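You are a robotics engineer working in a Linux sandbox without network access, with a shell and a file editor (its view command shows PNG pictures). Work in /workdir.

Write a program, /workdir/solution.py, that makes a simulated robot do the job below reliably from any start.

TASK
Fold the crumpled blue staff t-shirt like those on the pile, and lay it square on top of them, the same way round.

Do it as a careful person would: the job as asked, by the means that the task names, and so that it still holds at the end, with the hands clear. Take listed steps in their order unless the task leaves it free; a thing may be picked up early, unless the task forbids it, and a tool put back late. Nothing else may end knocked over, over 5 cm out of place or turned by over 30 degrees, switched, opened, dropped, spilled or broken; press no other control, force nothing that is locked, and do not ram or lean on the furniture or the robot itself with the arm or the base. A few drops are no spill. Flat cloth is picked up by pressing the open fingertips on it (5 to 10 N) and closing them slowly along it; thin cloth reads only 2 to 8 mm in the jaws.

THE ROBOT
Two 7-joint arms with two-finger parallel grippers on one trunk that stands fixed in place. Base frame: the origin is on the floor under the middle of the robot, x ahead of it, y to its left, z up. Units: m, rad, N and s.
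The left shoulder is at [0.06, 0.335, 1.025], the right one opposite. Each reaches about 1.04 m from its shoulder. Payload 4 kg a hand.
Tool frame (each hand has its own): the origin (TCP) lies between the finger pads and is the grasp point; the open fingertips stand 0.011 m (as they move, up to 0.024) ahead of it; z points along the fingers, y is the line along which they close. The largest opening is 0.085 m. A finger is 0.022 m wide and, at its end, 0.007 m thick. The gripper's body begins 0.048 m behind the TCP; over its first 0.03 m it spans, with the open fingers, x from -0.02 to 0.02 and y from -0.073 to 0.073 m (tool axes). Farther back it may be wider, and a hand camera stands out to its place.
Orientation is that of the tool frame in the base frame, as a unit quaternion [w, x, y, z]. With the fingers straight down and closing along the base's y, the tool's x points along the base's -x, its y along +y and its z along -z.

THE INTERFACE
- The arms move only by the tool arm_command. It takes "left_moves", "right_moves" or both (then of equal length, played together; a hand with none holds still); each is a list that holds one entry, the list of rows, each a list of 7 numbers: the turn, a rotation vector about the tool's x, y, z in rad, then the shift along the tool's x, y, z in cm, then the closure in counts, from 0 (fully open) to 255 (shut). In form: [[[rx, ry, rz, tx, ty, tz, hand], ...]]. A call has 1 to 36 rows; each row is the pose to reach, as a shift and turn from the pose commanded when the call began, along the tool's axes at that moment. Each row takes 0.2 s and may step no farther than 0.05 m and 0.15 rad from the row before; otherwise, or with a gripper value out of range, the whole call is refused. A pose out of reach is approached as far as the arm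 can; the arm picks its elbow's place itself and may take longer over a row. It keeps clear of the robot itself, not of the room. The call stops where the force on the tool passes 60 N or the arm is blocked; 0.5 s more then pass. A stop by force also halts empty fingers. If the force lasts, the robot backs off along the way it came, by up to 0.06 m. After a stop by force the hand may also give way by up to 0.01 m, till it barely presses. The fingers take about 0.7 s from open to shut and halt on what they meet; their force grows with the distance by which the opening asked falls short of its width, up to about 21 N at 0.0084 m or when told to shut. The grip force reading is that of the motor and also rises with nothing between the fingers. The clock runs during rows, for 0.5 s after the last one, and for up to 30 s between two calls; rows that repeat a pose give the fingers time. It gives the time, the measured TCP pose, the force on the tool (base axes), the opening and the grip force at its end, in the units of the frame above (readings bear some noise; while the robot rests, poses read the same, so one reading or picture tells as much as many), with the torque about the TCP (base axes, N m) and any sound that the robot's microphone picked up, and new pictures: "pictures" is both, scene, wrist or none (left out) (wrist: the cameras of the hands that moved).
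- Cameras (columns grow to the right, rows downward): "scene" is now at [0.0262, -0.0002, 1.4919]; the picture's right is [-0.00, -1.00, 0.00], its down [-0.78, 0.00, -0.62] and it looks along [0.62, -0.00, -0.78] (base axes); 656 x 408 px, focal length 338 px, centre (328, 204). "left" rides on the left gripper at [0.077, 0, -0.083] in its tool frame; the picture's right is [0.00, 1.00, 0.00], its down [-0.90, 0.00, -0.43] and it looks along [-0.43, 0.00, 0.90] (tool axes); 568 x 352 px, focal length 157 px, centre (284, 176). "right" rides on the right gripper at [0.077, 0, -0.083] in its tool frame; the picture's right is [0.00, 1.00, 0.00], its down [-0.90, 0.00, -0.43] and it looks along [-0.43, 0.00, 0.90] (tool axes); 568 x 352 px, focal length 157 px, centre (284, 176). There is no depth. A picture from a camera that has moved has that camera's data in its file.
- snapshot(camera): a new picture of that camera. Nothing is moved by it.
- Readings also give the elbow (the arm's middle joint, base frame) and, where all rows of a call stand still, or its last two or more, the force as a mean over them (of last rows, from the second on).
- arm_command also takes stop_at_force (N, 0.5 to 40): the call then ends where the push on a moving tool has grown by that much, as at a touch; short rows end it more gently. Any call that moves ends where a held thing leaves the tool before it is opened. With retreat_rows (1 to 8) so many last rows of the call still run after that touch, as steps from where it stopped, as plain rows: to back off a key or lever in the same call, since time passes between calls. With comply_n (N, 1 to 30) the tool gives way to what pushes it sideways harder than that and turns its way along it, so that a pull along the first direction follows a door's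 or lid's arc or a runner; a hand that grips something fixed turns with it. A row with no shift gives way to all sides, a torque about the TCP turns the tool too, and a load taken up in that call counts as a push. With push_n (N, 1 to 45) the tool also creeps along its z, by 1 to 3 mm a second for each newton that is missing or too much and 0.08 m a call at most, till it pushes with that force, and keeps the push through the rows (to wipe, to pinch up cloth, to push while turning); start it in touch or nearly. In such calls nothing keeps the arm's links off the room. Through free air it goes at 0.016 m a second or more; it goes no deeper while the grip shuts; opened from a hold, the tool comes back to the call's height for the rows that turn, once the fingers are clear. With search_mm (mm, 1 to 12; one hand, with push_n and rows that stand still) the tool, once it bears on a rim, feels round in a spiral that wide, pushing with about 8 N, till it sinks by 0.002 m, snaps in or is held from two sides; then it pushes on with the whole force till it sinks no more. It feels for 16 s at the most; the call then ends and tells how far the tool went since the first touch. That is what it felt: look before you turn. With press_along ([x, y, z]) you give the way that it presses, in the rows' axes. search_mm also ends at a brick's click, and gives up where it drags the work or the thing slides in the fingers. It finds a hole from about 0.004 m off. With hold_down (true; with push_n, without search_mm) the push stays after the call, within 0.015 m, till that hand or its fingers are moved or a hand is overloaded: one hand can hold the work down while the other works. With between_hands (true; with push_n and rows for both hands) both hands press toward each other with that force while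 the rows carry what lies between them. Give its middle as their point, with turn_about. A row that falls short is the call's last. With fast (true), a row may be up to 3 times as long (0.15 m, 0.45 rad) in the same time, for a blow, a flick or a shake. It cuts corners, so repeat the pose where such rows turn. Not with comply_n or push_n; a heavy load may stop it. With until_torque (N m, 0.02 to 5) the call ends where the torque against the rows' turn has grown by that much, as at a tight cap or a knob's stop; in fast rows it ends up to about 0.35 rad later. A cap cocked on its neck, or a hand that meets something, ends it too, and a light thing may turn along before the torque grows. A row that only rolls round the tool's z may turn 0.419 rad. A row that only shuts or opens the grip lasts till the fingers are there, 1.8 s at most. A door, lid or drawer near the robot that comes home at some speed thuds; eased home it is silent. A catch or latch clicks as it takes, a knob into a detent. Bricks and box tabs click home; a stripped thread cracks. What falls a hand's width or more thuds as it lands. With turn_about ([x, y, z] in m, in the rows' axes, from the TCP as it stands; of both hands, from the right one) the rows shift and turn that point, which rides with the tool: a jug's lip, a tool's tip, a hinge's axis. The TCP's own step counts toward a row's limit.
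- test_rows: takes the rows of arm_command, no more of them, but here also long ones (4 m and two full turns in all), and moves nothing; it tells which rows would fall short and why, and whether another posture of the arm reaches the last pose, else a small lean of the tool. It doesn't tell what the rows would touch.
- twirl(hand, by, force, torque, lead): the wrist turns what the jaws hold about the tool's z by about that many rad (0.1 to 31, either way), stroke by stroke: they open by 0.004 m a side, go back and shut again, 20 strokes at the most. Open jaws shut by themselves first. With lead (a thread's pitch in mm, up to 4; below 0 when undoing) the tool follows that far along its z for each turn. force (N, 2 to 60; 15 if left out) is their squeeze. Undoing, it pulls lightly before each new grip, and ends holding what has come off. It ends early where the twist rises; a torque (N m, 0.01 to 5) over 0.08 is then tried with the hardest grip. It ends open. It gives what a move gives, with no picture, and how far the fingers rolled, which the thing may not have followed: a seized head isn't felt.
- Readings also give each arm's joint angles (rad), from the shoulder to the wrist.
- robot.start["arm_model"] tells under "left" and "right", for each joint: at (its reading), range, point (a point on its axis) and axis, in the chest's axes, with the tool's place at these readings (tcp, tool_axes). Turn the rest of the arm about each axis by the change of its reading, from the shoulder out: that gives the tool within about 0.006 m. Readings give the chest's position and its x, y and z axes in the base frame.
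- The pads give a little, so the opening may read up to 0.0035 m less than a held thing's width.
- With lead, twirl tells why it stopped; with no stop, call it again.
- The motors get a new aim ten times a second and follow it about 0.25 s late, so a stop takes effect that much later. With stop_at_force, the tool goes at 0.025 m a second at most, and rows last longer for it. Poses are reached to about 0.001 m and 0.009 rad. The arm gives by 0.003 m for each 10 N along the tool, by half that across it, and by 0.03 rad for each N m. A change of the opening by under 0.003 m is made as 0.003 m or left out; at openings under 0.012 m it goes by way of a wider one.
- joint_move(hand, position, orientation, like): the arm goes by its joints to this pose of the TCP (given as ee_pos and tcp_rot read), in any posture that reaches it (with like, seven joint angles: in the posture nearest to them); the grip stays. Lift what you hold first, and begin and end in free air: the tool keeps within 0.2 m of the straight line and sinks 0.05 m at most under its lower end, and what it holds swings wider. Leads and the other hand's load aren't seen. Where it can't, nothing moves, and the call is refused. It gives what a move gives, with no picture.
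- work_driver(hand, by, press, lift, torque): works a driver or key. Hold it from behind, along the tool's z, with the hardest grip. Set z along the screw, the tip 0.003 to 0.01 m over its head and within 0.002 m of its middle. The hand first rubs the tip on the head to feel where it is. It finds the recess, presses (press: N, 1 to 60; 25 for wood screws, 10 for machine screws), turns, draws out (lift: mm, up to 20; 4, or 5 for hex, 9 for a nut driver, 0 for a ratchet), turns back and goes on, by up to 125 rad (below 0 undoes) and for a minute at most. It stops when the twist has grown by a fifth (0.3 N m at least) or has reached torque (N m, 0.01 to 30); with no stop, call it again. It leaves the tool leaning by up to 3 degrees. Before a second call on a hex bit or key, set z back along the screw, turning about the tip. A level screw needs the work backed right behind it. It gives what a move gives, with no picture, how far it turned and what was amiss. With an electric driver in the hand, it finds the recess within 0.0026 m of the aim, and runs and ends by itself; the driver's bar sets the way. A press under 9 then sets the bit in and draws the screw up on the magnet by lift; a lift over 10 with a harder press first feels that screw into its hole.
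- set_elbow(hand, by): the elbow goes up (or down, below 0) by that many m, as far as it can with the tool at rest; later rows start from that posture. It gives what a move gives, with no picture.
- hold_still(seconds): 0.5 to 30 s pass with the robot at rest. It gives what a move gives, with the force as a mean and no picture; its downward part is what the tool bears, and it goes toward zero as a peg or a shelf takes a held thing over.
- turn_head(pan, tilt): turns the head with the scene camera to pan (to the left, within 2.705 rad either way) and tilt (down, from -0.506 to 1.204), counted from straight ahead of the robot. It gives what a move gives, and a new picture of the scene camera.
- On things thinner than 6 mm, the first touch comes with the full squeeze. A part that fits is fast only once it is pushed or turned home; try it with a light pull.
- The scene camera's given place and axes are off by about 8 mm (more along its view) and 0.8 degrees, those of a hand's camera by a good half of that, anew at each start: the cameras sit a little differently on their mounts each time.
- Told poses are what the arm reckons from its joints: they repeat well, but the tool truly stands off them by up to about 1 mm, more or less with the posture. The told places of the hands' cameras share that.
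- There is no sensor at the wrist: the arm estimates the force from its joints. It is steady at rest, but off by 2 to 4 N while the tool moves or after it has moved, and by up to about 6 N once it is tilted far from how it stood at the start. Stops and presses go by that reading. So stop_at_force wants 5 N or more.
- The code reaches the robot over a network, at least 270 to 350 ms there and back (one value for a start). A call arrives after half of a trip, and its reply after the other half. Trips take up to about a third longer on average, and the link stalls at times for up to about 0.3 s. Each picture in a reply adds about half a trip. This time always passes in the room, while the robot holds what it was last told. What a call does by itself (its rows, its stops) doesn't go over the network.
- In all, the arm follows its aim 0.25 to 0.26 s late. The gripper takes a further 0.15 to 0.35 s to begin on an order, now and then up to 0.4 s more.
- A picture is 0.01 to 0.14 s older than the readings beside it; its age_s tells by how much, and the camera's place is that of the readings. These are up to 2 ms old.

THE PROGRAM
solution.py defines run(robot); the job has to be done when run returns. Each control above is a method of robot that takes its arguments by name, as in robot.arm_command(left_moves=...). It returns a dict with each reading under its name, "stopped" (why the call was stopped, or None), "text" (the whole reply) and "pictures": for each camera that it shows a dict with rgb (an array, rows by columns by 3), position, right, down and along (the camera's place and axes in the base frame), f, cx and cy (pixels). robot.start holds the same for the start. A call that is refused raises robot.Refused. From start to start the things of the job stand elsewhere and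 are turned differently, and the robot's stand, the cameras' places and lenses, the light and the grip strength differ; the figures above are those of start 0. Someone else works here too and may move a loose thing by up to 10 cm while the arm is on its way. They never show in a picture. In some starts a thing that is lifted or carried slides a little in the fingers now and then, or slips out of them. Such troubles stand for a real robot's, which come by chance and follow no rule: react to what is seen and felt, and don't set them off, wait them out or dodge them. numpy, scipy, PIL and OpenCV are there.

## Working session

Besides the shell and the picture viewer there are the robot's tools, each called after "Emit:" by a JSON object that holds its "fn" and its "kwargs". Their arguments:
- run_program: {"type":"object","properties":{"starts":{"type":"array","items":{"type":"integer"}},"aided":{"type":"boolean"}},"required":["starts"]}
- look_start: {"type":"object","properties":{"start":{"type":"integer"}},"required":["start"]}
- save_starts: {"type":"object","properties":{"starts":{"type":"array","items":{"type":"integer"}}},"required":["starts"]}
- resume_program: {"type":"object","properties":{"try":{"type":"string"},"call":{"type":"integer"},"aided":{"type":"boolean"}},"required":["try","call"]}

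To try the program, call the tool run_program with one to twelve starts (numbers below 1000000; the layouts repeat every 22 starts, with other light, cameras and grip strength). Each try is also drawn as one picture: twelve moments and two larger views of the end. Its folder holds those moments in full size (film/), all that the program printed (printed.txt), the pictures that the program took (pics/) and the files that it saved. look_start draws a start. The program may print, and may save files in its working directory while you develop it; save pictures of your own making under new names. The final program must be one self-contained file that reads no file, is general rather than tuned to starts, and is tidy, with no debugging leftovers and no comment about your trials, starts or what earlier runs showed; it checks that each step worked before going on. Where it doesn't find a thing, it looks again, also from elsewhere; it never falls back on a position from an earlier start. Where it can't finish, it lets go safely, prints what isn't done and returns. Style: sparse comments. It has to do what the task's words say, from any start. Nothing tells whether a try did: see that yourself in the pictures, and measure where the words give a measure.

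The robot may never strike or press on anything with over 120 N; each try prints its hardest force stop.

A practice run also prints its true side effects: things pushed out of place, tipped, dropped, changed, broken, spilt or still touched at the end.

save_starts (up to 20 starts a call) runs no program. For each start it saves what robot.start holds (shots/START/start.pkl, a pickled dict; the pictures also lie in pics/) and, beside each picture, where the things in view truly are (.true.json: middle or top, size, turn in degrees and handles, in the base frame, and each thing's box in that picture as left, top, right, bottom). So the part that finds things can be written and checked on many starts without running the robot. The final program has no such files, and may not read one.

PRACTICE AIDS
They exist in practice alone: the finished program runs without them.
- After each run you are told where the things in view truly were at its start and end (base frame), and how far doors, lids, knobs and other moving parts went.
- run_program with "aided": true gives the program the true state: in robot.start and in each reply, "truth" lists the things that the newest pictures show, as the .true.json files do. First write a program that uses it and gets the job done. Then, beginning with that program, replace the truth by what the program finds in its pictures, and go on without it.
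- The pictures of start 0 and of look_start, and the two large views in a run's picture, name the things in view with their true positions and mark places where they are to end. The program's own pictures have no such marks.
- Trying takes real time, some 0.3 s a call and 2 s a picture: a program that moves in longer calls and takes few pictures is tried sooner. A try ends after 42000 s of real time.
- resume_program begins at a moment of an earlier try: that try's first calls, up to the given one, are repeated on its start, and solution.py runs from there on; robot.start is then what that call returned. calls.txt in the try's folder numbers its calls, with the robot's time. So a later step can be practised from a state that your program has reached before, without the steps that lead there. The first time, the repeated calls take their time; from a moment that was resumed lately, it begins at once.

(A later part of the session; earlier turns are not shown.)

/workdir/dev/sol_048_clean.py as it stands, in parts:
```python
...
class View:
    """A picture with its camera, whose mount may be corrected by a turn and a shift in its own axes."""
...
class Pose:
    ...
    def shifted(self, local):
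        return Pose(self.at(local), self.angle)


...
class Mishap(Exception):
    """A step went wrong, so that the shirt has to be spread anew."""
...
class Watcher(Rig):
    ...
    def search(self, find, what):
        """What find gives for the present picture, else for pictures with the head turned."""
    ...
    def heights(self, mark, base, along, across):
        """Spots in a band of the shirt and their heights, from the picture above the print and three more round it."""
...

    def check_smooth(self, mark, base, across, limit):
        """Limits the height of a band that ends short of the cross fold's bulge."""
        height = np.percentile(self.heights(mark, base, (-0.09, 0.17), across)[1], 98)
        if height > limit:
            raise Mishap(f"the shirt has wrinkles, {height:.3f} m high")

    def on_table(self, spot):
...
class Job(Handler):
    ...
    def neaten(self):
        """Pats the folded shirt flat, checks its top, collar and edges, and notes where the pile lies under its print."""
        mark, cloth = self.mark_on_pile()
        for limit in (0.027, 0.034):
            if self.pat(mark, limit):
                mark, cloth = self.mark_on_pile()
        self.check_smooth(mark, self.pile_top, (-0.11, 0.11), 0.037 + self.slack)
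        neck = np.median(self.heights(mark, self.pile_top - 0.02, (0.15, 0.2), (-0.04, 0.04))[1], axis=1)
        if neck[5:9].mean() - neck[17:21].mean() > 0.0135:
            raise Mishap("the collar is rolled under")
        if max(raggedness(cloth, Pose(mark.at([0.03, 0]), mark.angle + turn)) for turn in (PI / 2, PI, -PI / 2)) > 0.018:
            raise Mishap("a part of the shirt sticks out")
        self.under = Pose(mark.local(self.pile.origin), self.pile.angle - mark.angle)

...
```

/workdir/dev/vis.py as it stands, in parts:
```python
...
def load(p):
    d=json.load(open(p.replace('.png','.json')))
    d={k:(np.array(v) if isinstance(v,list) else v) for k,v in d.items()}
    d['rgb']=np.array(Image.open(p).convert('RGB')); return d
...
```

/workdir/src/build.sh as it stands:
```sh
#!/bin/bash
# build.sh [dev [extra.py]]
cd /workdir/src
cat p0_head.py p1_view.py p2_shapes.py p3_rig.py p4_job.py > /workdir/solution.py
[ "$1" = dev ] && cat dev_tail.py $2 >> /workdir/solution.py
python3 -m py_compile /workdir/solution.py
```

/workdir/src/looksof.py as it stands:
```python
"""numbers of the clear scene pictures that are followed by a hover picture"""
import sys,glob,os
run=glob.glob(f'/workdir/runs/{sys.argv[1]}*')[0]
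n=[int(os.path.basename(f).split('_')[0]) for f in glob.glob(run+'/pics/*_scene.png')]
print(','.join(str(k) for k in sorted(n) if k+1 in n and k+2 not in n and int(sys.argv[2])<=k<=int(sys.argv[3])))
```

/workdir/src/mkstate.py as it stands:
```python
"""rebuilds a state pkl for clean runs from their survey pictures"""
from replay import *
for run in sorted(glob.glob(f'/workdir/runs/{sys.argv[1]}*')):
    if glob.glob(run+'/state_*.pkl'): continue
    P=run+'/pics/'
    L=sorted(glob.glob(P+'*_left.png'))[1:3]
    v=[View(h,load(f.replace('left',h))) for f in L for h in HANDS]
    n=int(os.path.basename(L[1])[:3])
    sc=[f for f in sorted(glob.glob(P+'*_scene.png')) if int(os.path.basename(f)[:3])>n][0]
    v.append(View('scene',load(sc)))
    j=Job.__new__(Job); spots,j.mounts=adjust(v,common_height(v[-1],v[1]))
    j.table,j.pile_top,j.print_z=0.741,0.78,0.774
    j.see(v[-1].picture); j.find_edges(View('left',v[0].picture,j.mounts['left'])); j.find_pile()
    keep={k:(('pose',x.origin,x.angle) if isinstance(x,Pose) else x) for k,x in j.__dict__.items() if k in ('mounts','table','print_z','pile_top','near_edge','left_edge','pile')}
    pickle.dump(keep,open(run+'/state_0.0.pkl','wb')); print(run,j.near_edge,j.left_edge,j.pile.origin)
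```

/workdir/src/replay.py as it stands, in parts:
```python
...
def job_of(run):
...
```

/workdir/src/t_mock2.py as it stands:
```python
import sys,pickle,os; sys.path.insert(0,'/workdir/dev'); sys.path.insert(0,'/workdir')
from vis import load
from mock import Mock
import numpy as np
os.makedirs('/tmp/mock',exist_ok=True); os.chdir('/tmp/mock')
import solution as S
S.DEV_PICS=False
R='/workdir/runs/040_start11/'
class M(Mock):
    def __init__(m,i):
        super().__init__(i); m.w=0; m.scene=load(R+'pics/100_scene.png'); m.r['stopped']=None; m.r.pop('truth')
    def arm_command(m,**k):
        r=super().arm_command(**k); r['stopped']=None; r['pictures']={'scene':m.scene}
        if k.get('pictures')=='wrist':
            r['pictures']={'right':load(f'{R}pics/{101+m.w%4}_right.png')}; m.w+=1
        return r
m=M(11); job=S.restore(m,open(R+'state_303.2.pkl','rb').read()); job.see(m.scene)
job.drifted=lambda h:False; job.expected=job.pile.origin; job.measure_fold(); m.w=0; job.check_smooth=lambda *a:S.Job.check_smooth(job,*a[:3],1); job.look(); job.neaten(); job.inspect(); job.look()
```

```bash
cd /workdir/runs; for r in 036_* 038_* 042_* 044_* 045_*; do [ -f $r/printed.txt ] || continue; python3 - "$r" <<'E'
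import sys,re
r=sys.argv[1]; L=open(r+'/printed.txt').read().split('\n')
out=[];cur=None;hem=None
for i,l in enumerate(L):
    m=re.search(r'own_corners=\[\[([^\]]*)\],\[([^\]]*)\]',l)
    if m:
        hem=(m.group(1),m.group(2))
        if cur and cur['lay'] and 'after' not in cur: cur['after']=hem
    if l.startswith('[grab]') and (cur is None or cur['lift']): cur=dict(grab=[],lift=[],lay=[],hem=hem); out.append(cur)
    for k in ('grab','lift','lay'):
        if l.startswith(f'[{k}]') and cur is not None:
            m=re.search(r'\| r \[([^\]]*)\].*?g=([\d.]+)',l)
            if m: cur[k].append((m.group(1).split(),float(m.group(2))))
for c in out:
    if c['grab'] and c['lift'] and float(c['grab'][-1][0][2])>0.772:
        print(r,'at',c['grab'][-1][0],'grab',[g for _,g in c['grab'] if g<15],'lift',[g for _,g in c['lift']],'lay',[g for _,g in c['lay']],'hem',c['hem'],'->',c.get('after'))
E
done
```

```text
036_start1 at ['0.787', '-0.081', '0.793'] grab [6.0] lift [5.5] lay [5.5, 5.5] hem ('0.834,-0.038,0.742', '0.809,-0.223,0.787') -> ('0.813,-0.143,0.781', '0.807,-0.215,0.786')
036_start3 at ['0.8', '-0.088', '0.794'] grab [6.7] lift [5.9] lay [5.9, 5.9] hem ('0.842,-0.043,0.745', '0.797,-0.202,0.782') -> ('0.83,-0.13,0.781', '0.798,-0.201,0.787')
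036_start7 at ['0.79', '-0.084', '0.793'] grab [6.1] lift [5.0] lay [5.0, 5.0] hem ('0.823,-0.025,0.747', '0.801,-0.219,0.783') -> ('0.823,-0.128,0.781', '0.802,-0.206,0.79')
036_start9 at ['0.814', '-0.088', '0.794'] grab [8.0] lift [6.6] lay [6.6, 7.7] hem ('0.846,-0.029,0.753', '0.83,-0.223,0.784') -> ('0.841,-0.115,0.781', '0.833,-0.213,0.784')
038_start11 at ['0.802', '-0.089', '0.793'] grab [14.4, 4.4, 4.4, 7.2] lift [4.4] lay [4.4, 4.4] hem ('0.831,0.0,0.742', '0.827,-0.242,0.78') -> ('0.813,-0.163,0.781', '0.828,-0.238,0.781')
038_start12 at ['0.808', '-0.09', '0.794'] grab [4.3, 6.5] lift [5.9] lay [5.9, 5.9] hem ('0.834,-0.024,0.742', '0.832,-0.242,0.781') -> ('0.819,-0.156,0.781', '0.832,-0.237,0.781')
038_start14 at ['0.802', '-0.078', '0.794'] grab [6.3] lift [5.6] lay [5.6, 5.6] hem ('0.825,-0.012,0.742', '0.849,-0.271,0.781') -> ('0.815,-0.183,0.781', '0.848,-0.261,0.781')
038_start15 at ['0.8', '-0.09', '0.793'] grab [8.0] lift [6.4] lay [6.4, 6.8] hem ('0.808,-0.006,0.745', '0.813,-0.222,0.781') -> ('0.801,-0.135,0.783', '0.813,-0.212,0.781')
038_start16 at ['0.791', '-0.083', '0.792'] grab [6.3] lift [6.3] lay [6.3, 6.3] hem ('0.834,-0.017,0.746', '0.827,-0.251,0.788') -> ('0.84,-0.114,0.781', '0.827,-0.24,0.786')
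038_start17 at ['0.807', '-0.087', '0.792'] grab [6.7] lift [6.7] lay [6.7, 6.7] hem ('0.838,-0.05,0.742', '0.813,-0.245,0.784') -> ('0.823,-0.117,0.781', '0.812,-0.237,0.783')
042_start44 at ['0.799', '-0.096', '0.792'] grab [8.4] lift [4.9] lay [4.9, 4.9] hem ('0.833,-0.029,0.742', '0.823,-0.239,0.783') -> ('0.825,-0.134,0.781', '0.826,-0.231,0.781')
042_start52 at ['0.783', '-0.074', '0.793'] grab [8.0] lift [4.7] lay [4.7, 4.7] hem ('0.816,-0.034,0.742', '0.792,-0.216,0.782') -> ('0.818,-0.135,0.781', '0.796,-0.209,0.787')
042_start61 at ['0.795', '-0.074', '0.793'] grab [7.8] lift [6.3] lay [6.3, 6.3] hem ('0.845,-0.024,0.742', '0.826,-0.224,0.79') -> ('0.838,-0.134,0.781', '0.826,-0.21,0.79')
045_start54 at ['0.536', '0.172', '0.825'] grab [8.0, 8.0] lift [8.0] lay [8.0, 8.0] hem ('0.589,-0.052,0.742', '0.594,-0.086,0.742') -> ('0.589,-0.052,0.742', '0.594,-0.086,0.742')
045_start54 at ['0.518', '0.087', '0.825'] grab [8.0, 8.0] lift [8.0] lay [8.0, 8.0] hem ('0.589,-0.052,0.742', '0.594,-0.086,0.742') -> ('0.589,-0.052,0.742', '0.594,-0.086,0.742')
045_start54 at ['0.519', '0.041', '0.82'] grab [8.0, 8.0] lift [8.0] lay [8.0, 8.0] hem ('0.589,-0.052,0.742', '0.594,-0.086,0.742') -> ('0.589,-0.052,0.742', '0.594,-0.086,0.742')
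045_start54 at ['0.792', '0.094', '0.824'] grab [8.0, 8.0] lift [8.0] lay [8.0, 8.0] hem ('0.589,-0.052,0.742', '0.594,-0.086,0.742') -> ('0.589,-0.052,0.742', '0.594,-0.086,0.742')
045_start54 at ['0.797', '-0.088', '0.86'] grab [8.0, 8.0] lift [8.0] lay [8.0, 8.0] hem ('0.589,-0.052,0.742', '0.594,-0.086,0.742') -> ('0.589,-0.052,0.742', '0.594,-0.086,0.742')
045_start54 at ['0.536', '0.172', '0.825'] grab [8.0, 8.0] lift [8.0] lay [8.0, 8.0] hem ('0.589,-0.052,0.742', '0.594,-0.086,0.742') -> ('0.589,-0.052,0.742', '0.594,-0.086,0.742')
045_start54 at ['0.518', '0.087', '0.825'] grab [8.0, 8.0] lift [8.0] lay [8.0, 8.0] hem ('0.589,-0.052,0.742', '0.594,-0.086,0.742') -> ('0.589,-0.052,0.742', '0.594,-0.086,0.742')
045_start54 at ['0.519', '0.041', '0.82'] grab [8.0, 8.0] lift [8.0] lay [8.0, 8.0] hem ('0.589,-0.052,0.742', '0.594,-0.086,0.742') -> ('0.589,-0.052,0.742', '0.594,-0.086,0.742')
045_start54 at ['0.792', '0.094', '0.824'] grab [8.0, 8.0] lift [8.0] lay [8.0, 8.0] hem ('0.589,-0.052,0.742', '0.594,-0.086,0.742') -> ('0.589,-0.052,0.742', '0.594,-0.086,0.742')
045_start54 at ['0.797', '-0.088', '0.861'] grab [8.0, 8.0] lift [8.0] lay [8.0, 8.0] hem ('0.589,-0.052,0.742', '0.594,-0.086,0.742') -> ('0.589,-0.052,0.742', '0.594,-0.086,0.742')
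045_start54 at ['0.536', '0.172', '0.825'] grab [8.0, 8.0] lift [8.0] lay [8.0, 8.0] hem ('0.589,-0.052,0.742', '0.594,-0.086,0.742') -> ('0.589,-0.052,0.742', '0.594,-0.086,0.742')
045_start54 at ['0.518', '0.087', '0.825'] grab [8.0, 8.0] lift [8.0] lay [8.0, 8.0] hem ('0.589,-0.052,0.742', '0.594,-0.086,0.742') -> ('0.589,-0.052,0.742', '0.594,-0.086,0.742')
045_start54 at ['0.519', '0.041', '0.82'] grab [8.0, 8.0] lift [8.0] lay [8.0, 8.0] hem ('0.589,-0.052,0.742', '0.594,-0.086,0.742') -> ('0.589,-0.052,0.742', '0.594,-0.086,0.742')
045_start54 at ['0.792', '0.093', '0.826'] grab [8.0, 8.0] lift [8.0] lay [8.0, 8.0] hem ('0.589,-0.052,0.742', '0.594,-0.086,0.742') -> ('0.589,-0.052,0.742', '0.594,-0.086,0.742')
045_start54 at ['0.797', '-0.089', '0.861'] grab [8.0, 8.0] lift [8.0] lay [8.0, 8.0] hem ('0.589,-0.052,0.742', '0.594,-0.086,0.742') -> ('0.589,-0.052,0.742', '0.594,-0.086,0.742')
```

```bash
cd /workdir/src; a=$(python3 looksof.py 049_start192 0 85); b=$(python3 looksof.py 049_start208 0 78); c=$(python3 looksof.py 048_start144 0 66); echo $a; echo $b; echo $c; python3 replay.py 049_start192:$a 049_start208:$b 048_start144:$c
```

```text
12,28,39,52,64,73,84
12,23,34,44,54,67
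12,23,34,44,54
049_start192 12 fit=0.19 A=0.10 w=0  corner [0.73  0.286] 108 {'left': array([0.632, 0.228]), 'right': array([ 0.623, -0.095])}
049_start192 28 fit=0.24 A=0.11 w=0  corner [ 0.792 -0.262] -96 {'left': array([0.655, 0.419]), 'right': array([ 0.683, -0.234])}
049_start192 39 fit=0.55 A=0.23 w=0  side [0.741 0.315] 138 {'left': array([0.66 , 0.048]), 'right': array([ 0.978, -0.175])}
049_start192 52 fit=0.49 A=0.27 w=80  side [0.761 0.36 ] 87 {'left': array([0.518, 0.265]), 'right': array([ 0.518, -0.172])}
049_start192 64 fit=0.48 A=0.29 w=0  side [0.77  0.392] 88 {'left': array([0.515, 0.275]), 'right': array([ 0.532, -0.193])}
049_start192 73 fit=0.60 A=0.31 w=79 FLAT side [0.764 0.398] 87 {'left': array([0.94 , 0.042]), 'right': array([0.527, 0.065])}
049_start192 84 fit=0.28 A=0.16 w=83  corner [0.666 0.347] 93 {'left': array([0.592, 0.322]), 'right': array([0.897, 0.034])}
049_start208 12 fit=0.19 A=0.10 w=0  corner [0.724 0.309] 107 {'left': array([0.624, 0.253]), 'right': array([ 0.61 , -0.069])}
049_start208 23 fit=0.61 A=0.30 w=0  side [0.747 0.357] 102 {'left': array([0.52 , 0.193]), 'right': array([ 0.66 , -0.195])}
049_start208 34 fit=0.47 A=0.29 w=57  side [0.667 0.455] 92 {'left': array([0.53 , 0.347]), 'right': array([ 0.525, -0.213])}
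049_start208 44 fit=0.69 A=0.31 w=0  side [0.627 0.407] 97 {'left': array([0.833, 0.353]), 'right': array([ 0.91, -0.23])}
049_start208 54 fit=0.57 A=0.30 w=0  side [0.771 0.404] 87 {'left': array([0.512, 0.292]), 'right': array([ 0.53 , -0.245])}
049_start208 67 fit=0.66 A=0.32 w=85 FLAT side [0.78  0.421] 87 {'left': array([0.956, 0.066]), 'right': array([0.544, 0.089])}
048_start144 12 fit=0.19 A=0.10 w=0  corner [0.731 0.284] 104 {'left': array([0.631, 0.234]), 'right': array([ 0.596, -0.088])}
048_start144 23 fit=0.57 A=0.30 w=0  side [0.734 0.351] 105 {'left': array([0.522, 0.173]), 'right': array([ 0.667, -0.228])}
048_start144 34 fit=0.44 A=0.29 w=78 FLAT side [0.721 0.438] 92 {'left': array([0.515, 0.315]), 'right': array([ 0.538, -0.232])}
048_start144 44 fit=0.63 A=0.31 w=0  side [0.744 0.414] 90 {'left': array([0.525, 0.318]), 'right': array([ 0.54, -0.25])}
048_start144 54 fit=0.65 A=0.30 w=78 FLAT side [0.754 0.406] 89 {'left': array([0.941, 0.057]), 'right': array([0.528, 0.066])}
```

View /workdir/pics/t.png

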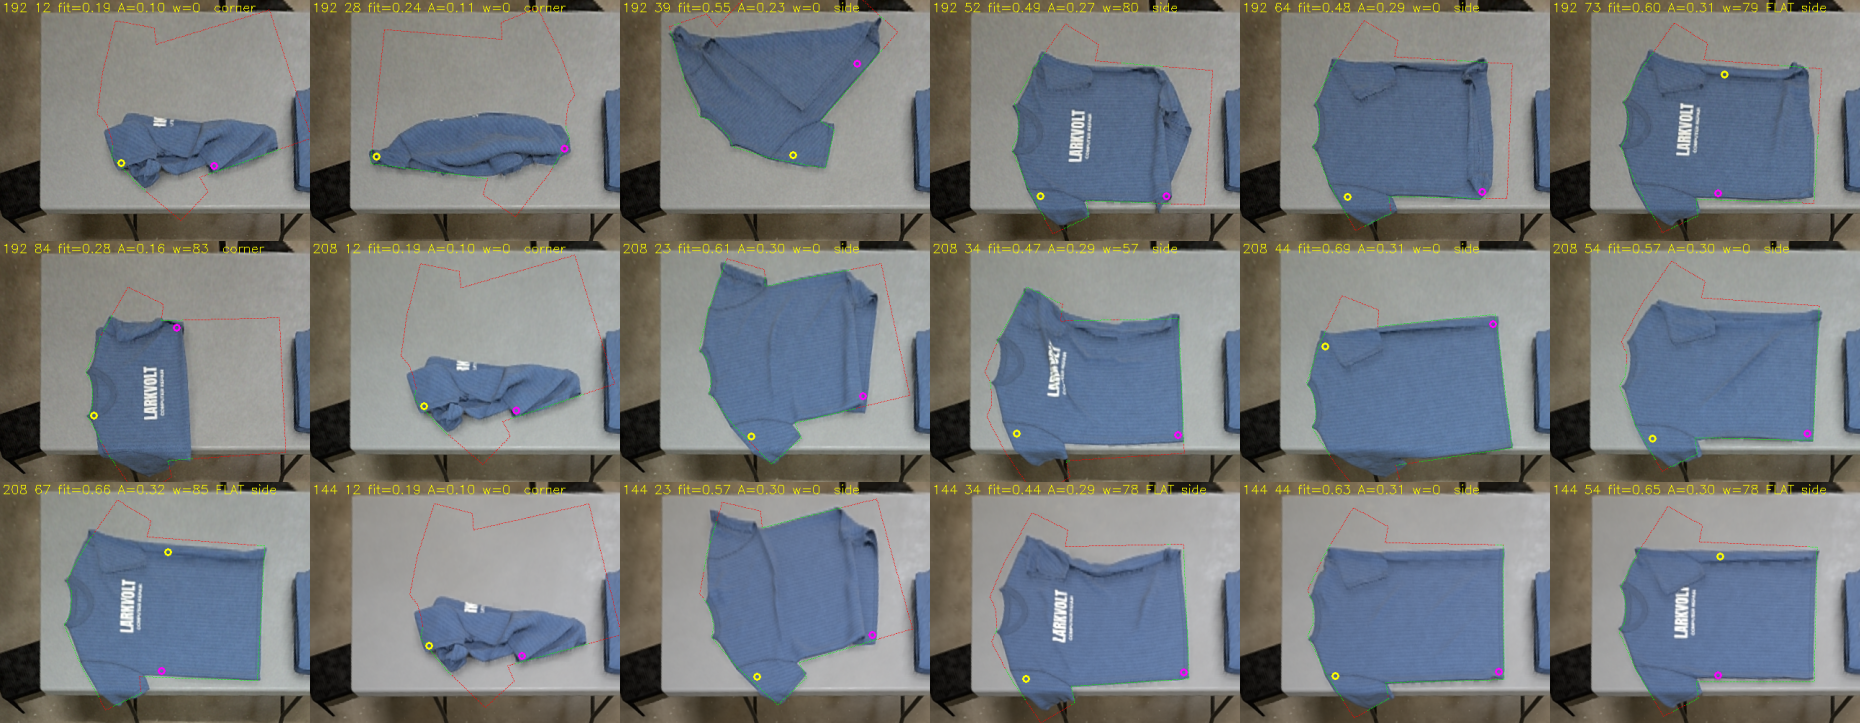

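```bash
cd /workdir/src; cat > t_even.py <<'E'
from t_over import *
import re
for pat in sys.argv[1:]:
  for run in sorted(glob.glob(f'/workdir/runs/{pat}*')):
    if not glob.glob(run+'/state_*.pkl'): continue
    j=job_of(run); gs=[]
    for f in sorted(glob.glob(run+'/pics/*_right.png')):
        n=int(os.path.basename(f).split('_')[0]); p=load(f)
        if n<6 or p['along'][2]>-0.93 or p['position'][2]<1.186: continue
        if gs and n-gs[-1][-1][0]<=2 and len(gs[-1])<4: gs[-1].append((n,f))
        else: gs.append([(n,f)])
    for g in gs:
        if len(g)<4: continue
        j.above=[View('right',load(f),j.mounts['right']) for n,f in g]; z=j.pile_top+0.025
        marks,cloth=j.marks(j.above[0],z)
        if not marks: continue
        mark=min(marks,key=lambda m:np.linalg.norm(m.origin-j.above[0].position[:2])).shifted([0,0.004])
        j.at={'right':np.zeros(7)}; j.move=lambda *a,**k:None
        H=j.heights(mark,j.pile_top,(-0.09,0.17),(-0.11,0.11))[1]; q=np.percentile(H,[5,10,25,50,75,90,98])*1000
        print(os.path.basename(run),g[0][0],q.round(),'std %.1f'%(1000*H.std()),'std body %.1f'%(1000*H[20:110].std()))
E
python3 t_even.py 046 047 048 049
```

```text
046_start116 96 [12. 12. 18. 24. 32. 36. 38.] std 8.4 std body 7.8
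046_start116 130 [10. 12. 16. 20. 24. 28. 30.] std 5.8 std body 5.2
046_start40 211 [10. 12. 24. 32. 38. 44. 48.] std 10.9 std body 10.5
046_start40 243 [10. 12. 18. 26. 30. 34. 36.] std 8.2 std body 8.0
046_start40 380 [16. 18. 20. 26. 30. 36. 38.] std 7.2 std body 6.0
046_start40 411 [12. 14. 18. 22. 26. 28. 32.] std 5.5 std body 4.4
046_start41 114 [14. 16. 22. 30. 36. 38. 42.] std 8.5 std body 9.2
046_start41 147 [12. 14. 20. 24. 28. 30. 32.] std 5.8 std body 5.7
046_start74 96 [14. 16. 20. 24. 28. 30. 36.] std 6.0 std body 4.5
046_start74 130 [12. 14. 18. 20. 24. 26. 30.] std 4.9 std body 3.3
046_start79 417 [ 6.  6.  8. 10. 16. 20. 28.] std 5.7 std body 4.4
046_start79 427 [ 8. 10. 12. 14. 18. 20. 24.] std 4.4 std body 3.8
046_start80 130 [10. 12. 22. 30. 36. 40. 46.] std 10.0 std body 10.4
046_start80 163 [10. 10. 18. 26. 28. 32. 38.] std 7.9 std body 7.9
046_start80 263 [12. 14. 22. 32. 40. 44. 48.] std 10.8 std body 10.1
046_start80 295 [10. 14. 20. 28. 32. 36. 40.] std 8.1 std body 7.4
046_start80 750 [14. 16. 20. 24. 30. 34. 40.] std 6.9 std body 6.1
046_start80 781 [12. 14. 18. 20. 22. 26. 30.] std 4.3 std body 3.3
047_start20 122 [ 4.  6. 12. 16. 22. 24. 26.] std 6.4 std body 5.9
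047_start21 92 [10. 12. 16. 22. 28. 32. 34.] std 7.7 std body 7.0
047_start21 126 [ 8. 10. 14. 20. 22. 26. 28.] std 5.9 std body 5.0
047_start23 92 [12. 14. 18. 26. 34. 40. 42.] std 9.4 std body 8.3
047_start23 126 [10. 12. 16. 20. 24. 28. 30.] std 6.1 std body 5.1
047_start23 247 [14. 18. 22. 30. 38. 44. 46.] std 10.3 std body 9.2
047_start23 279 [14. 16. 20. 26. 32. 36. 38.] std 7.6 std body 6.4
047_start23 305 [14. 16. 18. 24. 30. 34. 36.] std 7.1 std body 6.0
047_start47 224 [ 4.  6. 16. 26. 36. 42. 48.] std 13.0 std body 12.4
047_start47 256 [ 2.  6. 12. 22. 28. 32. 38.] std 9.9 std body 9.1
047_start47 273 [ 2.  6. 12. 22. 28. 32. 38.] std 9.9 std body 9.1
048_start121 91 [ 8. 10. 14. 22. 30. 36. 40.] std 9.4 std body 8.7
048_start121 125 [ 8.  8. 12. 18. 24. 26. 28.] std 6.8 std body 6.0
048_start144 108 [10. 12. 16. 18. 22. 24. 32.] std 5.1 std body 4.1
048_start144 125 [ 8. 10. 12. 16. 20. 22. 26.] std 4.6 std body 3.5
048_start73 90 [12. 14. 20. 24. 30. 38. 42.] std 8.1 std body 7.6
048_start73 124 [10. 10. 16. 22. 26. 28. 32.] std 6.5 std body 5.7
048_start97 95 [ 4.  6. 10. 16. 24. 30. 32.] std 8.5 std body 8.6
048_start97 122 [ 4.  4.  8. 14. 18. 20. 22.] std 5.8 std body 5.4
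049_start169 93 [ 2.  4.  8. 16. 20. 26. 30.] std 7.9 std body 7.4
049_start169 104 [ 2.  4.  8. 14. 18. 22. 26.] std 6.7 std body 5.9
049_start192 127 [10. 12. 14. 18. 24. 26. 28.] std 5.2 std body 4.8
049_start192 141 [12. 14. 16. 18. 22. 26. 28.] std 4.6 std body 4.0
049_start208 120 [ 8. 10. 14. 18. 22. 26. 30.] std 6.3 std body 5.3
049_start208 144 [ 8. 10. 14. 18. 20. 22. 24.] std 4.7 std body 3.8
049_start224 92 [12. 14. 18. 22. 28. 32. 38.] std 6.8 std body 6.5
049_start224 126 [12. 14. 16. 20. 22. 24. 26.] std 4.4 std body 3.9
049_start245 297 [10. 12. 14. 18. 26. 30. 32.] std 6.8 std body 6.3
049_start245 322 [ 8. 10. 14. 16. 18. 24. 26.] std 4.8 std body 4.1
049_start262 93 [ 2.  2. 10. 22. 34. 40. 46.] std 13.5 std body 13.4
049_start262 127 [ 0.  2.  6. 16. 24. 30. 34.] std 10.2 std body 10.2
049_start262 135 [ 0.  2.  8. 16. 24. 30. 32.] std 10.1 std body 9.9
```

```bash
cd /workdir/src; python3 t_neat.py 046 047; python3 t_end2.py 046_start41 049_start208 049_start224 049_start169
```

```text
046_start116 96 15 p98 0.038 neck 0.009 [0.004 0.009 0.003] the shirt has wrinkles, 0.038 m high
046_start116 130 6 p98 0.030 neck 0.008 [0.006 0.007 0.003] ok
046_start40 211 18 p98 0.048 neck 0.006 [0.004 0.006 0.005] the shirt has wrinkles, 0.048 m high
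046_start40 243 14 p98 0.036 neck 0.004 [0.003 0.004 0.006] ok
046_start40 380 15 p98 0.038 neck 0.003 [0.005 0.006 0.005] the shirt has wrinkles, 0.038 m high
046_start40 411 11 p98 0.032 neck 0.006 [0.007 0.006 0.004] ok
046_start41 114 18 p98 0.042 neck 0.018 [0.005 0.013 0.01 ] the shirt has wrinkles, 0.042 m high
046_start41 147 11 p98 0.032 neck 0.016 [0.005 0.009 0.01 ] the collar is rolled under
046_start74 96 12 p98 0.036 neck 0.005 [0.007 0.009 0.008] ok
046_start74 130 11 p98 0.030 neck 0.003 [0.008 0.008 0.008] ok
046_start79 417 3 p98 0.028 neck 0.008 [0.003 0.012 0.003] ok
046_start79 427 3 p98 0.024 neck 0.010 [0.003 0.009 0.002] ok
046_start80 130 18 p98 0.046 neck 0.000 [0.006 0.007 0.002] the shirt has wrinkles, 0.046 m high
046_start80 163 12 p98 0.038 neck 0.002 [0.004 0.008 0.005] the shirt has wrinkles, 0.038 m high
046_start80 263 18 p98 0.048 neck 0.004 [0.003 0.032 0.004] the shirt has wrinkles, 0.048 m high
046_start80 295 15 p98 0.040 neck 0.003 [0.003 0.033 0.003] the shirt has wrinkles, 0.040 m high
046_start80 750 13 p98 0.040 neck 0.004 [0.008 0.013 0.007] the shirt has wrinkles, 0.040 m high
046_start80 781 5 p98 0.030 neck 0.002 [0.007 0.009 0.005] ok
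047_start20 122 0 p98 0.026 neck 0.008 [0.004 0.006 0.004] ok
047_start21 92 10 p98 0.034 neck 0.000 [0.005 0.013 0.007] ok
047_start21 126 5 p98 0.028 neck 0.002 [0.005 0.011 0.006] ok
047_start23 92 18 p98 0.042 neck 0.005 [0.006 0.007 0.006] the shirt has wrinkles, 0.042 m high
047_start23 126 7 p98 0.030 neck 0.005 [0.003 0.005 0.004] ok
047_start23 247 18 p98 0.046 neck -0.001 [0.007 0.009 0.005] the shirt has wrinkles, 0.046 m high
047_start23 279 16 p98 0.038 neck -0.002 [0.004 0.013 0.005] the shirt has wrinkles, 0.038 m high
047_start23 305 13 p98 0.036 neck -0.002 [0.004 0.011 0.005] ok
047_start47 224 18 p98 0.048 neck 0.002 [0.005 0.005 0.005] the shirt has wrinkles, 0.048 m high
047_start47 256 13 p98 0.038 neck 0.004 [0.005 0.005 0.004] the shirt has wrinkles, 0.038 m high
047_start47 273 13 p98 0.038 neck 0.004 [0.005 0.005 0.005] the shirt has wrinkles, 0.038 m high
046_start41 [ 0.58 -0.42  1.13] x -0.183 0.166 y -0.139 0.137 [-0.008 -0.001] [0.276 0.349]
046_start41 [ 0.66 -0.51  1.19] x -0.198 0.163 y -0.154 0.140 [-0.019 -0.008] [0.293 0.361]
049_start208 [ 0.58 -0.42  1.14] x -0.181 0.166 y -0.139 0.137 [-0.008 -0.001] [0.275 0.347]
049_start208 [ 0.66 -0.5   1.2 ] x -0.186 0.171 y -0.144 0.160 [-0.011  0.002] [0.3   0.358]
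049_start224 [ 0.58 -0.43  1.14] x -0.181 0.163 y -0.139 0.140 [-0.01   0.001] [0.277 0.345]
049_start224 [ 0.66 -0.49  1.2 ] x -0.186 0.176 y -0.142 0.150 [-0.006  0.003] [0.291 0.363]
049_start169 [ 0.58 -0.42  1.14] x -0.181 0.161 y -0.134 0.137 [-0.011  0.002] [0.27  0.342]
049_start169 [ 0.66 -0.5   1.2 ] x -0.198 0.178 y -0.142 0.157 [-0.009  0.005] [0.295 0.368]
```

View /workdir/pics/t.png

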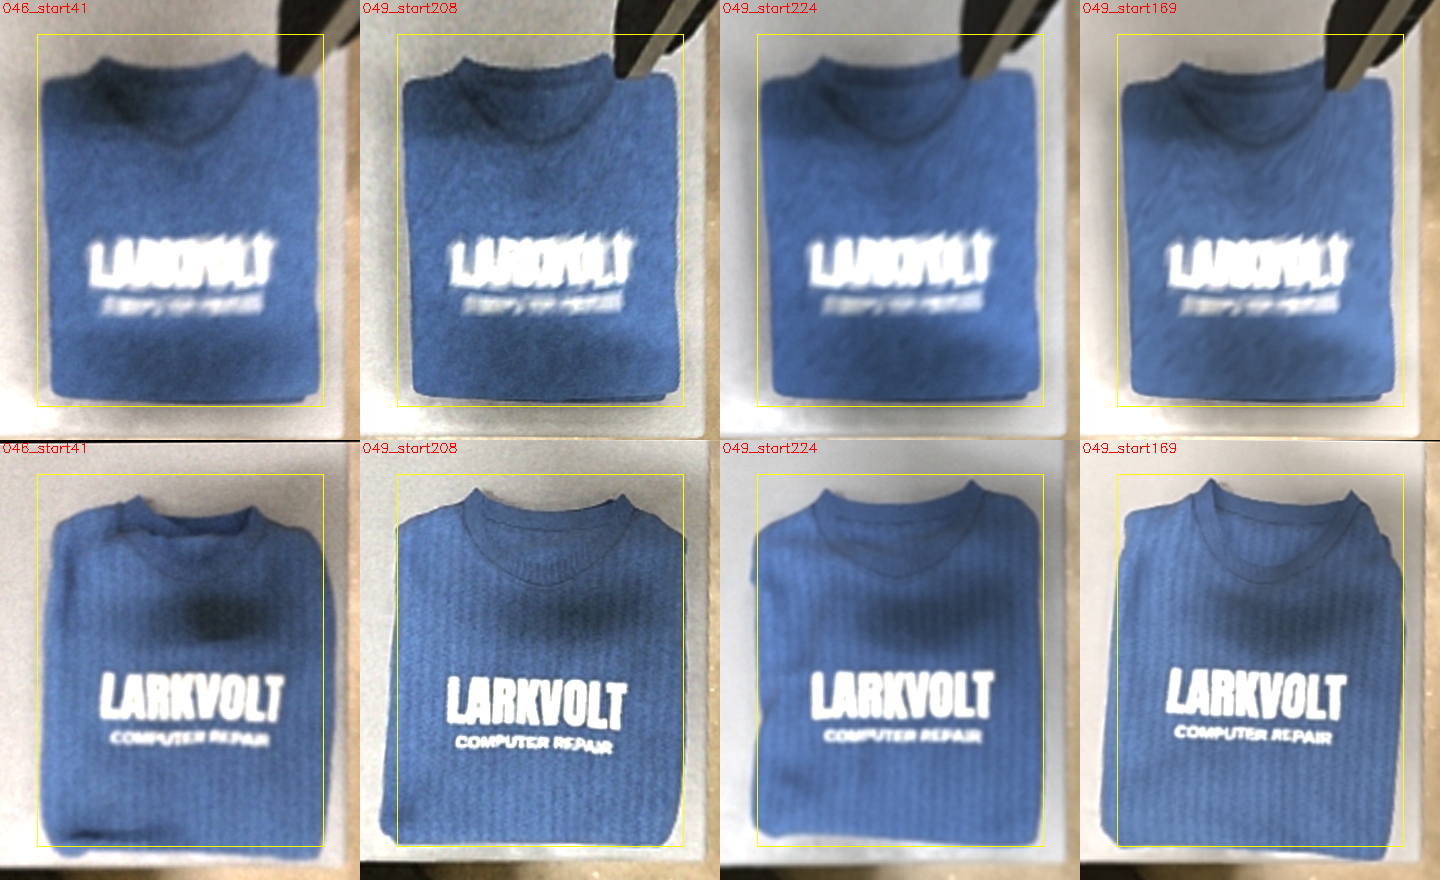

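```bash
cd /workdir/src; python3 - <<'E'
s=open('p4_job.py').read()
def rep(a,b):
    global s
    assert s.count(a)==1,(a,s.count(a))
    s=s.replace(a,b)
rep('''    def check_smooth(self, mark, base, across, limit):
        """Limits the height of a band that ends short of the cross fold's bulge."""
        height = np.percentile(self.heights(mark, base, (-0.09, 0.17), across)[1], 98)
        if height > limit:
            raise Mishap(f"the shirt has wrinkles, {height:.3f} m high")
''','''    def check_smooth(self, mark, base, across, limit, unevenness=np.inf):
        """Limits the height of a band that ends short of the cross fold's bulge."""
        heights = self.heights(mark, base, (-0.09, 0.17), across)[1]
        height = np.percentile(heights, 98)
        if height > limit or heights.std() > unevenness:
            raise Mishap(f"the shirt has wrinkles, {height:.3f} m high")
''')
rep("(-0.11, 0.11), 0.037 + self.slack)","(-0.11, 0.11), 0.037 + self.slack, 0.0085 + self.slack)")
rep("for limit in (0.027, 0.034):","for limit in (0.027, 0.03):")
rep("neck[17:21].mean() > 0.0135:","neck[17:21].mean() > 0.0145:")
open('p4_job.py','w').write(s)
E
./build.sh dev; python3 t_mock2.py | tail -4 | cut -c1-200; ./build.sh; python3 t_neat.py 048 049 | cut -c1-120; cd ..; diff solution.py dev/sol_048_clean.py; cp solution.py dev/sol_050_clean.py
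```

```text
  == mark (array([ 0.652, -0.187]), np.float64(3.2)) 
  == inspect None ((array([0.048, 0.002]), np.float64(-2.4)), (array([ 0.7  , -0.182]), np.float64(0.7)))
[look] t=130.4 real=2  | l [0.48 0.62 1.05] e=0/0 F=[0. 0. 0.] g=85.0 | r [ 0.42 -0.68  1.05] e=0/0 F=[0. 0. 0.] g=85.0 ql=[-0.1,0.5,-0.7,1.3,0.3,1.4,2.5] qr=[-0.3,0.5,-0.9,1.4,0.4,1.4,2.6]
      corners=[[0.787,-0.287,0.755],[0.736,0.276,0.783],[0.634,0.24,0.749],[0.726,-0.309,0.754]] top_z=0.801 own_corners=[[0.64,-0.076,0.742],[0.647,-0.109,0.742],[0.588,0.124,0.742],[0.661,0.254,0.74
048_start121 91 18 p98 0.040 neck 0.005 [0.004 0.009 0.003] the shirt has wrinkles, 0.040 m high
048_start121 125 5 p98 0.028 neck 0.003 [0.003 0.009 0.004] ok
048_start144 108 7 p98 0.032 neck 0.008 [0.003 0.008 0.003] ok
048_start144 125 1 p98 0.026 neck 0.006 [0.003 0.007 0.005] ok
048_start73 90 18 p98 0.042 neck 0.008 [0.004 0.011 0.004] the shirt has wrinkles, 0.042 m high
048_start73 124 11 p98 0.032 neck 0.006 [0.003 0.01  0.004] ok
048_start97 95 9 p98 0.032 neck 0.015 [0.004 0.009 0.004] the shirt has wrinkles, 0.032 m high
048_start97 122 0 p98 0.022 neck 0.012 [0.005 0.008 0.004] ok
049_start169 93 3 p98 0.030 neck 0.002 [0.005 0.006 0.011] ok
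049_start169 104 1 p98 0.026 neck 0.000 [0.005 0.005 0.012] ok
049_start192 127 3 p98 0.028 neck 0.006 [0.004 0.004 0.003] ok
049_start192 141 3 p98 0.028 neck 0.005 [0.004 0.006 0.004] ok
049_start208 120 8 p98 0.030 neck 0.009 [0.004 0.004 0.005] ok
049_start208 144 4 p98 0.024 neck 0.013 [0.004 0.005 0.006] ok
049_start224 92 17 p98 0.038 neck 0.010 [0.017 0.008 0.004] the shirt has wrinkles, 0.038 m high
049_start224 126 6 p98 0.026 neck 0.011 [0.013 0.005 0.003] ok
049_start245 297 11 p98 0.032 neck 0.005 [0.003 0.004 0.004] ok
049_start245 322 1 p98 0.026 neck 0.006 [0.003 0.006 0.005] ok
049_start262 93 18 p98 0.046 neck 0.003 [0.004 0.01  0.005] the shirt has wrinkles, 0.046 m high
049_start262 127 11 p98 0.034 neck 0.002 [0.002 0.006 0.004] the shirt has wrinkles, 0.034 m high
049_start262 135 10 p98 0.032 neck 0.002 [0.002 0.007 0.004] the shirt has wrinkles, 0.032 m high
686c686
<     def check_smooth(self, mark, base, across, limit, unevenness=np.inf):
---
>     def check_smooth(self, mark, base, across, limit):
688,690c688,689
<         heights = self.heights(mark, base, (-0.09, 0.17), across)[1]
<         height = np.percentile(heights, 98)
<         if height > limit or heights.std() > unevenness:
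---
>         height = np.percentile(self.heights(mark, base, (-0.09, 0.17), across)[1], 98)
>         if height > limit:
1103c1102
<         for limit in (0.027, 0.03):
---
>         for limit in (0.027, 0.034):
1106c1105
<         self.check_smooth(mark, self.pile_top, (-0.11, 0.11), 0.037 + self.slack, 0.0085 + self.slack)
---
>         self.check_smooth(mark, self.pile_top, (-0.11, 0.11), 0.037 + self.slack)
1108c1107
<         if neck[5:9].mean() - neck[17:21].mean() > 0.0145:
---
>         if neck[5:9].mean() - neck[17:21].mean() > 0.0135:
```

Emit:
{"fn": "run_program", "kwargs": {"starts": [286,310,335,358,382,409]}}

```text
start 286: the program ran to its end; ended at 383 s after 120 calls; force stops 0; side effects: none; picture: runs/050_start286/film.png
truly, at the start (base frame, m): blue staff t-shirt middle [0.627, 0.056, 0.761], its own corners (two of the hem, then the upper outer ends) [[0.542, -0.045, 0.742], [0.545, -0.078, 0.742], [0.507, 0.159, 0.742], [0.59, 0.282, 0.747]], the middle of its top edge [0.721, 0.218, 0.745], 27% lying open
truly, at the end (base frame, m): blue staff t-shirt middle [0.686, -0.511, 0.789], its own corners (two of the hem, then the upper outer ends) [[0.841, -0.441, 0.781], [0.791, -0.526, 0.781], [0.73, -0.464, 0.78], [0.744, -0.527, 0.795]], the middle of its top edge [0.873, -0.514, 0.781], 30% lying open; folded blue t-shirt middle [0.711, -0.506, 0.769], turned -91.0 degrees
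Done: the shirt lies folded on the pile.

start 310: the program ran to its end; ended at 514 s after 144 calls; force stops 0; side effects: none; picture: runs/050_start310/film.png
truly, at the start (base frame, m): blue staff t-shirt middle [0.677, 0.043, 0.761], its own corners (two of the hem, then the upper outer ends) [[0.586, -0.053, 0.742], [0.588, -0.086, 0.742], [0.563, 0.152, 0.742], [0.653, 0.271, 0.747]], the middle of its top edge [0.78, 0.199, 0.745], 27% lying open
truly, at the end (base frame, m): blue staff t-shirt middle [0.688, -0.511, 0.79], its own corners (two of the hem, then the upper outer ends) [[0.841, -0.445, 0.781], [0.838, -0.545, 0.781], [0.729, -0.463, 0.78], [0.706, -0.534, 0.788]], the middle of its top edge [0.865, -0.528, 0.784], 29% lying open; folded blue t-shirt middle [0.705, -0.504, 0.769], turned -92.0 degrees
Done: the shirt lies folded on the pile.

start 335: the program ran to its end; ended at 1062 s after 316 calls; force stops 0; side effects: none; picture: runs/050_start335/film.png
truly, at the start (base frame, m): blue staff t-shirt middle [0.674, 0.063, 0.761], its own corners (two of the hem, then the upper outer ends) [[0.603, -0.049, 0.742], [0.611, -0.081, 0.742], [0.541, 0.149, 0.742], [0.606, 0.282, 0.747]], the middle of its top edge [0.745, 0.236, 0.745], 27% lying open; folded blue t-shirt middle [0.71, -0.504, 0.769], turned -89.0 degrees
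truly, at the end (base frame, m): blue staff t-shirt middle [0.693, -0.511, 0.79], its own corners (two of the hem, then the upper outer ends) [[0.807, -0.487, 0.781], [0.829, -0.573, 0.782], [0.755, -0.46, 0.78], [0.738, -0.526, 0.784]], the middle of its top edge [0.886, -0.499, 0.781], 31% lying open
Attempt 1 failed: the shirt has wrinkles, 0.034 m high
Done: the shirt lies folded on the pile.

start 358: the program ran to its end; ended at 653 s after 195 calls; force stops 0; side effects: none; picture: runs/050_start358/film.png
truly, at the start (base frame, m): blue staff t-shirt middle [0.671, 0.152, 0.761], its own corners (two of the hem, then the upper outer ends) [[0.572, 0.065, 0.742], [0.571, 0.031, 0.742], [0.567, 0.271, 0.742], [0.667, 0.381, 0.747]], the middle of its top edge [0.787, 0.299, 0.745], 27% lying open; folded blue t-shirt middle [0.71, -0.404, 0.769], turned -89.0 degrees; folded blue t-shirt middle [0.716, -0.412, 0.749], turned -91.0 degrees
truly, at the end (base frame, m): blue staff t-shirt middle [0.693, -0.405, 0.79], its own corners (two of the hem, then the upper outer ends) [[0.802, -0.396, 0.781], [0.846, -0.488, 0.781], [0.757, -0.365, 0.781], [0.723, -0.428, 0.784]], the middle of its top edge [0.878, -0.398, 0.781], 29% lying open
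Done: the shirt lies folded on the pile.

start 382: the program ran to its end; ended at 552 s after 162 calls; force stops 0; side effects: none; picture: runs/050_start382/film.png
truly, at the start (base frame, m): blue staff t-shirt middle [0.645, -0.013, 0.761], its own corners (two of the hem, then the upper outer ends) [[0.56, -0.115, 0.742], [0.564, -0.148, 0.742], [0.524, 0.089, 0.742], [0.606, 0.212, 0.747]], the middle of its top edge [0.737, 0.15, 0.745], 27% lying open; folded blue t-shirt middle [0.71, -0.554, 0.769], turned -89.0 degrees
truly, at the end (base frame, m): blue staff t-shirt middle [0.688, -0.554, 0.79], its own corners (two of the hem, then the upper outer ends) [[0.835, -0.475, 0.781], [0.8, -0.567, 0.787], [0.739, -0.513, 0.78], [0.75, -0.59, 0.794]], the middle of its top edge [0.863, -0.566, 0.781], 30% lying open; folded blue t-shirt middle [0.709, -0.551, 0.769], turned -92.0 degrees; folded blue t-shirt middle [0.714, -0.559, 0.749], turned -94.0 degrees
Done: the shirt lies folded on the pile.

start 409: the program ran to its end; ended at 457 s after 155 calls; force stops 0; side effects: none; picture: runs/050_start409/film.png
truly, at the start (base frame, m): blue staff t-shirt middle [0.626, 0.014, 0.761], its own corners (two of the hem, then the upper outer ends) [[0.54, -0.087, 0.742], [0.544, -0.12, 0.742], [0.506, 0.117, 0.742], [0.589, 0.24, 0.747]], the middle of its top edge [0.72, 0.175, 0.745], 27% lying open
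truly, at the end (base frame, m): blue staff t-shirt middle [0.69, -0.553, 0.79], its own corners (two of the hem, then the upper outer ends) [[0.833, -0.496, 0.781], [0.814, -0.558, 0.783], [0.734, -0.496, 0.78], [0.748, -0.589, 0.788]], the middle of its top edge [0.877, -0.559, 0.781], 30% lying open; folded blue t-shirt middle [0.712, -0.548, 0.769], turned -91.0 degrees; folded blue t-shirt middle [0.717, -0.555, 0.749], turned -93.0 degrees
Done: the shirt lies folded on the pile.
```

```bash
cd /workdir/src; python3 mkstate.py 050 >/dev/null; python3 t_neat.py 050; python3 t_even.py 050; python3 t_end2.py 050; F=1.6 N=3 python3 t_fin.py 050
```

```text
050_start286 94 11 p98 0.030 neck 0.006 [0.005 0.009 0.004] ok
050_start286 128 1 p98 0.022 neck 0.007 [0.008 0.008 0.004] ok
050_start310 132 7 p98 0.028 neck 0.003 [0.004 0.007 0.006] ok
050_start310 155 0 p98 0.022 neck 0.004 [0.005 0.006 0.007] ok
050_start335 92 18 p98 0.046 neck 0.010 [0.002 0.009 0.002] the shirt has wrinkles, 0.046 m high
050_start335 126 15 p98 0.034 neck 0.001 [0.004 0.011 0.005] the shirt has wrinkles, 0.034 m high
050_start335 150 10 p98 0.034 neck 0.002 [0.003 0.01  0.003] the shirt has wrinkles, 0.034 m high
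050_start335 308 7 p98 0.032 neck 0.004 [0.008 0.011 0.004] ok
050_start335 330 1 p98 0.028 neck 0.003 [0.008 0.012 0.002] ok
050_start358 140 18 p98 0.046 neck 0.002 [0.004 0.012 0.003] the shirt has wrinkles, 0.046 m high
050_start358 173 18 p98 0.038 neck 0.002 [0.004 0.009 0.005] the shirt has wrinkles, 0.038 m high
050_start358 206 16 p98 0.036 neck 0.002 [0.004 0.007 0.006] ok
050_start382 132 13 p98 0.030 neck 0.011 [0.004 0.01  0.006] ok
050_start382 165 6 p98 0.026 neck 0.013 [0.004 0.012 0.008] ok
050_start382 173 4 p98 0.026 neck 0.011 [0.003 0.013 0.008] ok
050_start409 97 18 p98 0.040 neck 0.007 [0.004 0.005 0.004] the shirt has wrinkles, 0.040 m high
050_start409 131 16 p98 0.032 neck 0.005 [0.004 0.006 0.005] ok
050_start409 165 9 p98 0.028 neck 0.007 [0.004 0.004 0.005] ok
050_start286 94 [ 8. 10. 14. 18. 22. 26. 30.] std 6.0 std body 5.0
050_start286 128 [ 8. 10. 12. 14. 18. 20. 22.] std 4.1 std body 3.1
050_start310 132 [ 6.  6. 12. 18. 22. 26. 28.] std 6.8 std body 6.1
050_start310 155 [ 4.  6. 10. 14. 18. 20. 22.] std 5.4 std body 4.7
050_start335 92 [ 4.  6. 14. 26. 34. 42. 46.] std 12.6 std body 12.9
050_start335 126 [ 2.  4.  8. 20. 26. 30. 34.] std 9.7 std body 9.5
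050_start335 150 [ 2.  4.  8. 20. 24. 30. 34.] std 9.5 std body 9.4
050_start335 308 [ 8. 10. 12. 18. 24. 28. 32.] std 7.1 std body 6.8
050_start335 330 [ 6. 10. 12. 14. 20. 22. 28.] std 5.6 std body 5.1
050_start358 140 [16. 20. 22. 28. 36. 42. 46.] std 8.8 std body 7.6
050_start358 173 [14. 18. 22. 26. 30. 34. 38.] std 6.2 std body 5.2
050_start358 206 [14. 18. 22. 26. 28. 32. 36.] std 5.7 std body 4.7
050_start382 132 [14. 14. 20. 22. 26. 28. 30.] std 5.0 std body 3.8
050_start382 165 [12. 14. 18. 22. 24. 24. 26.] std 4.3 std body 2.9
050_start382 173 [12. 14. 18. 20. 22. 24. 26.] std 4.3 std body 2.8
050_start409 97 [12. 14. 20. 28. 34. 38. 40.] std 8.5 std body 7.0
050_start409 131 [10. 12. 18. 22. 26. 30. 32.] std 6.4 std body 5.0
050_start409 165 [10. 12. 16. 22. 24. 26. 28.] std 5.5 std body 4.4
050_start286 [ 0.58 -0.42  1.14] x -0.181 0.166 y -0.139 0.140 [-0.008  0.001] [0.277 0.347]
050_start286 [ 0.66 -0.5   1.19] x -0.193 0.171 y -0.152 0.140 [-0.011 -0.006] [0.292 0.364]
050_start310 [ 0.58 -0.42  1.14] x -0.183 0.158 y -0.137 0.137 [-0.014  0.001] [0.271 0.342]
050_start310 [ 0.67 -0.51  1.19] x -0.178 0.161 y -0.147 0.152 [-0.006  0.001] [0.298 0.339]
050_start335 [ 0.58 -0.42  1.14] x -0.181 0.163 y -0.137 0.137 [-0.01  0.  ] [0.272 0.344]
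050_start335 [ 0.67 -0.5   1.2 ] x -0.178 0.181 y -0.147 0.145 [ 0.002 -0.001] [0.291 0.359]
050_start358 [ 0.59 -0.42  1.14] x -0.183 0.166 y -0.139 0.142 [-0.009  0.001] [0.281 0.349]
050_start358 [ 0.66 -0.4   1.2 ] x -0.178 0.185 y -0.149 0.155 [0.    0.003] [0.299 0.365]
050_start382 [ 0.58 -0.42  1.14] x -0.181 0.161 y -0.139 0.140 [-0.01  0.  ] [0.279 0.342]
050_start382 [ 0.66 -0.55  1.2 ] x -0.196 0.168 y -0.147 0.150 [-0.014 -0.   ] [0.297 0.361]
050_start409 [ 0.58 -0.42  1.14] x -0.181 0.161 y -0.139 0.140 [-0.01   0.001] [0.277 0.344]
050_start409 [ 0.66 -0.55  1.2 ] x -0.183 0.176 y -0.139 0.150 [-0.003  0.006] [0.289 0.359]
```

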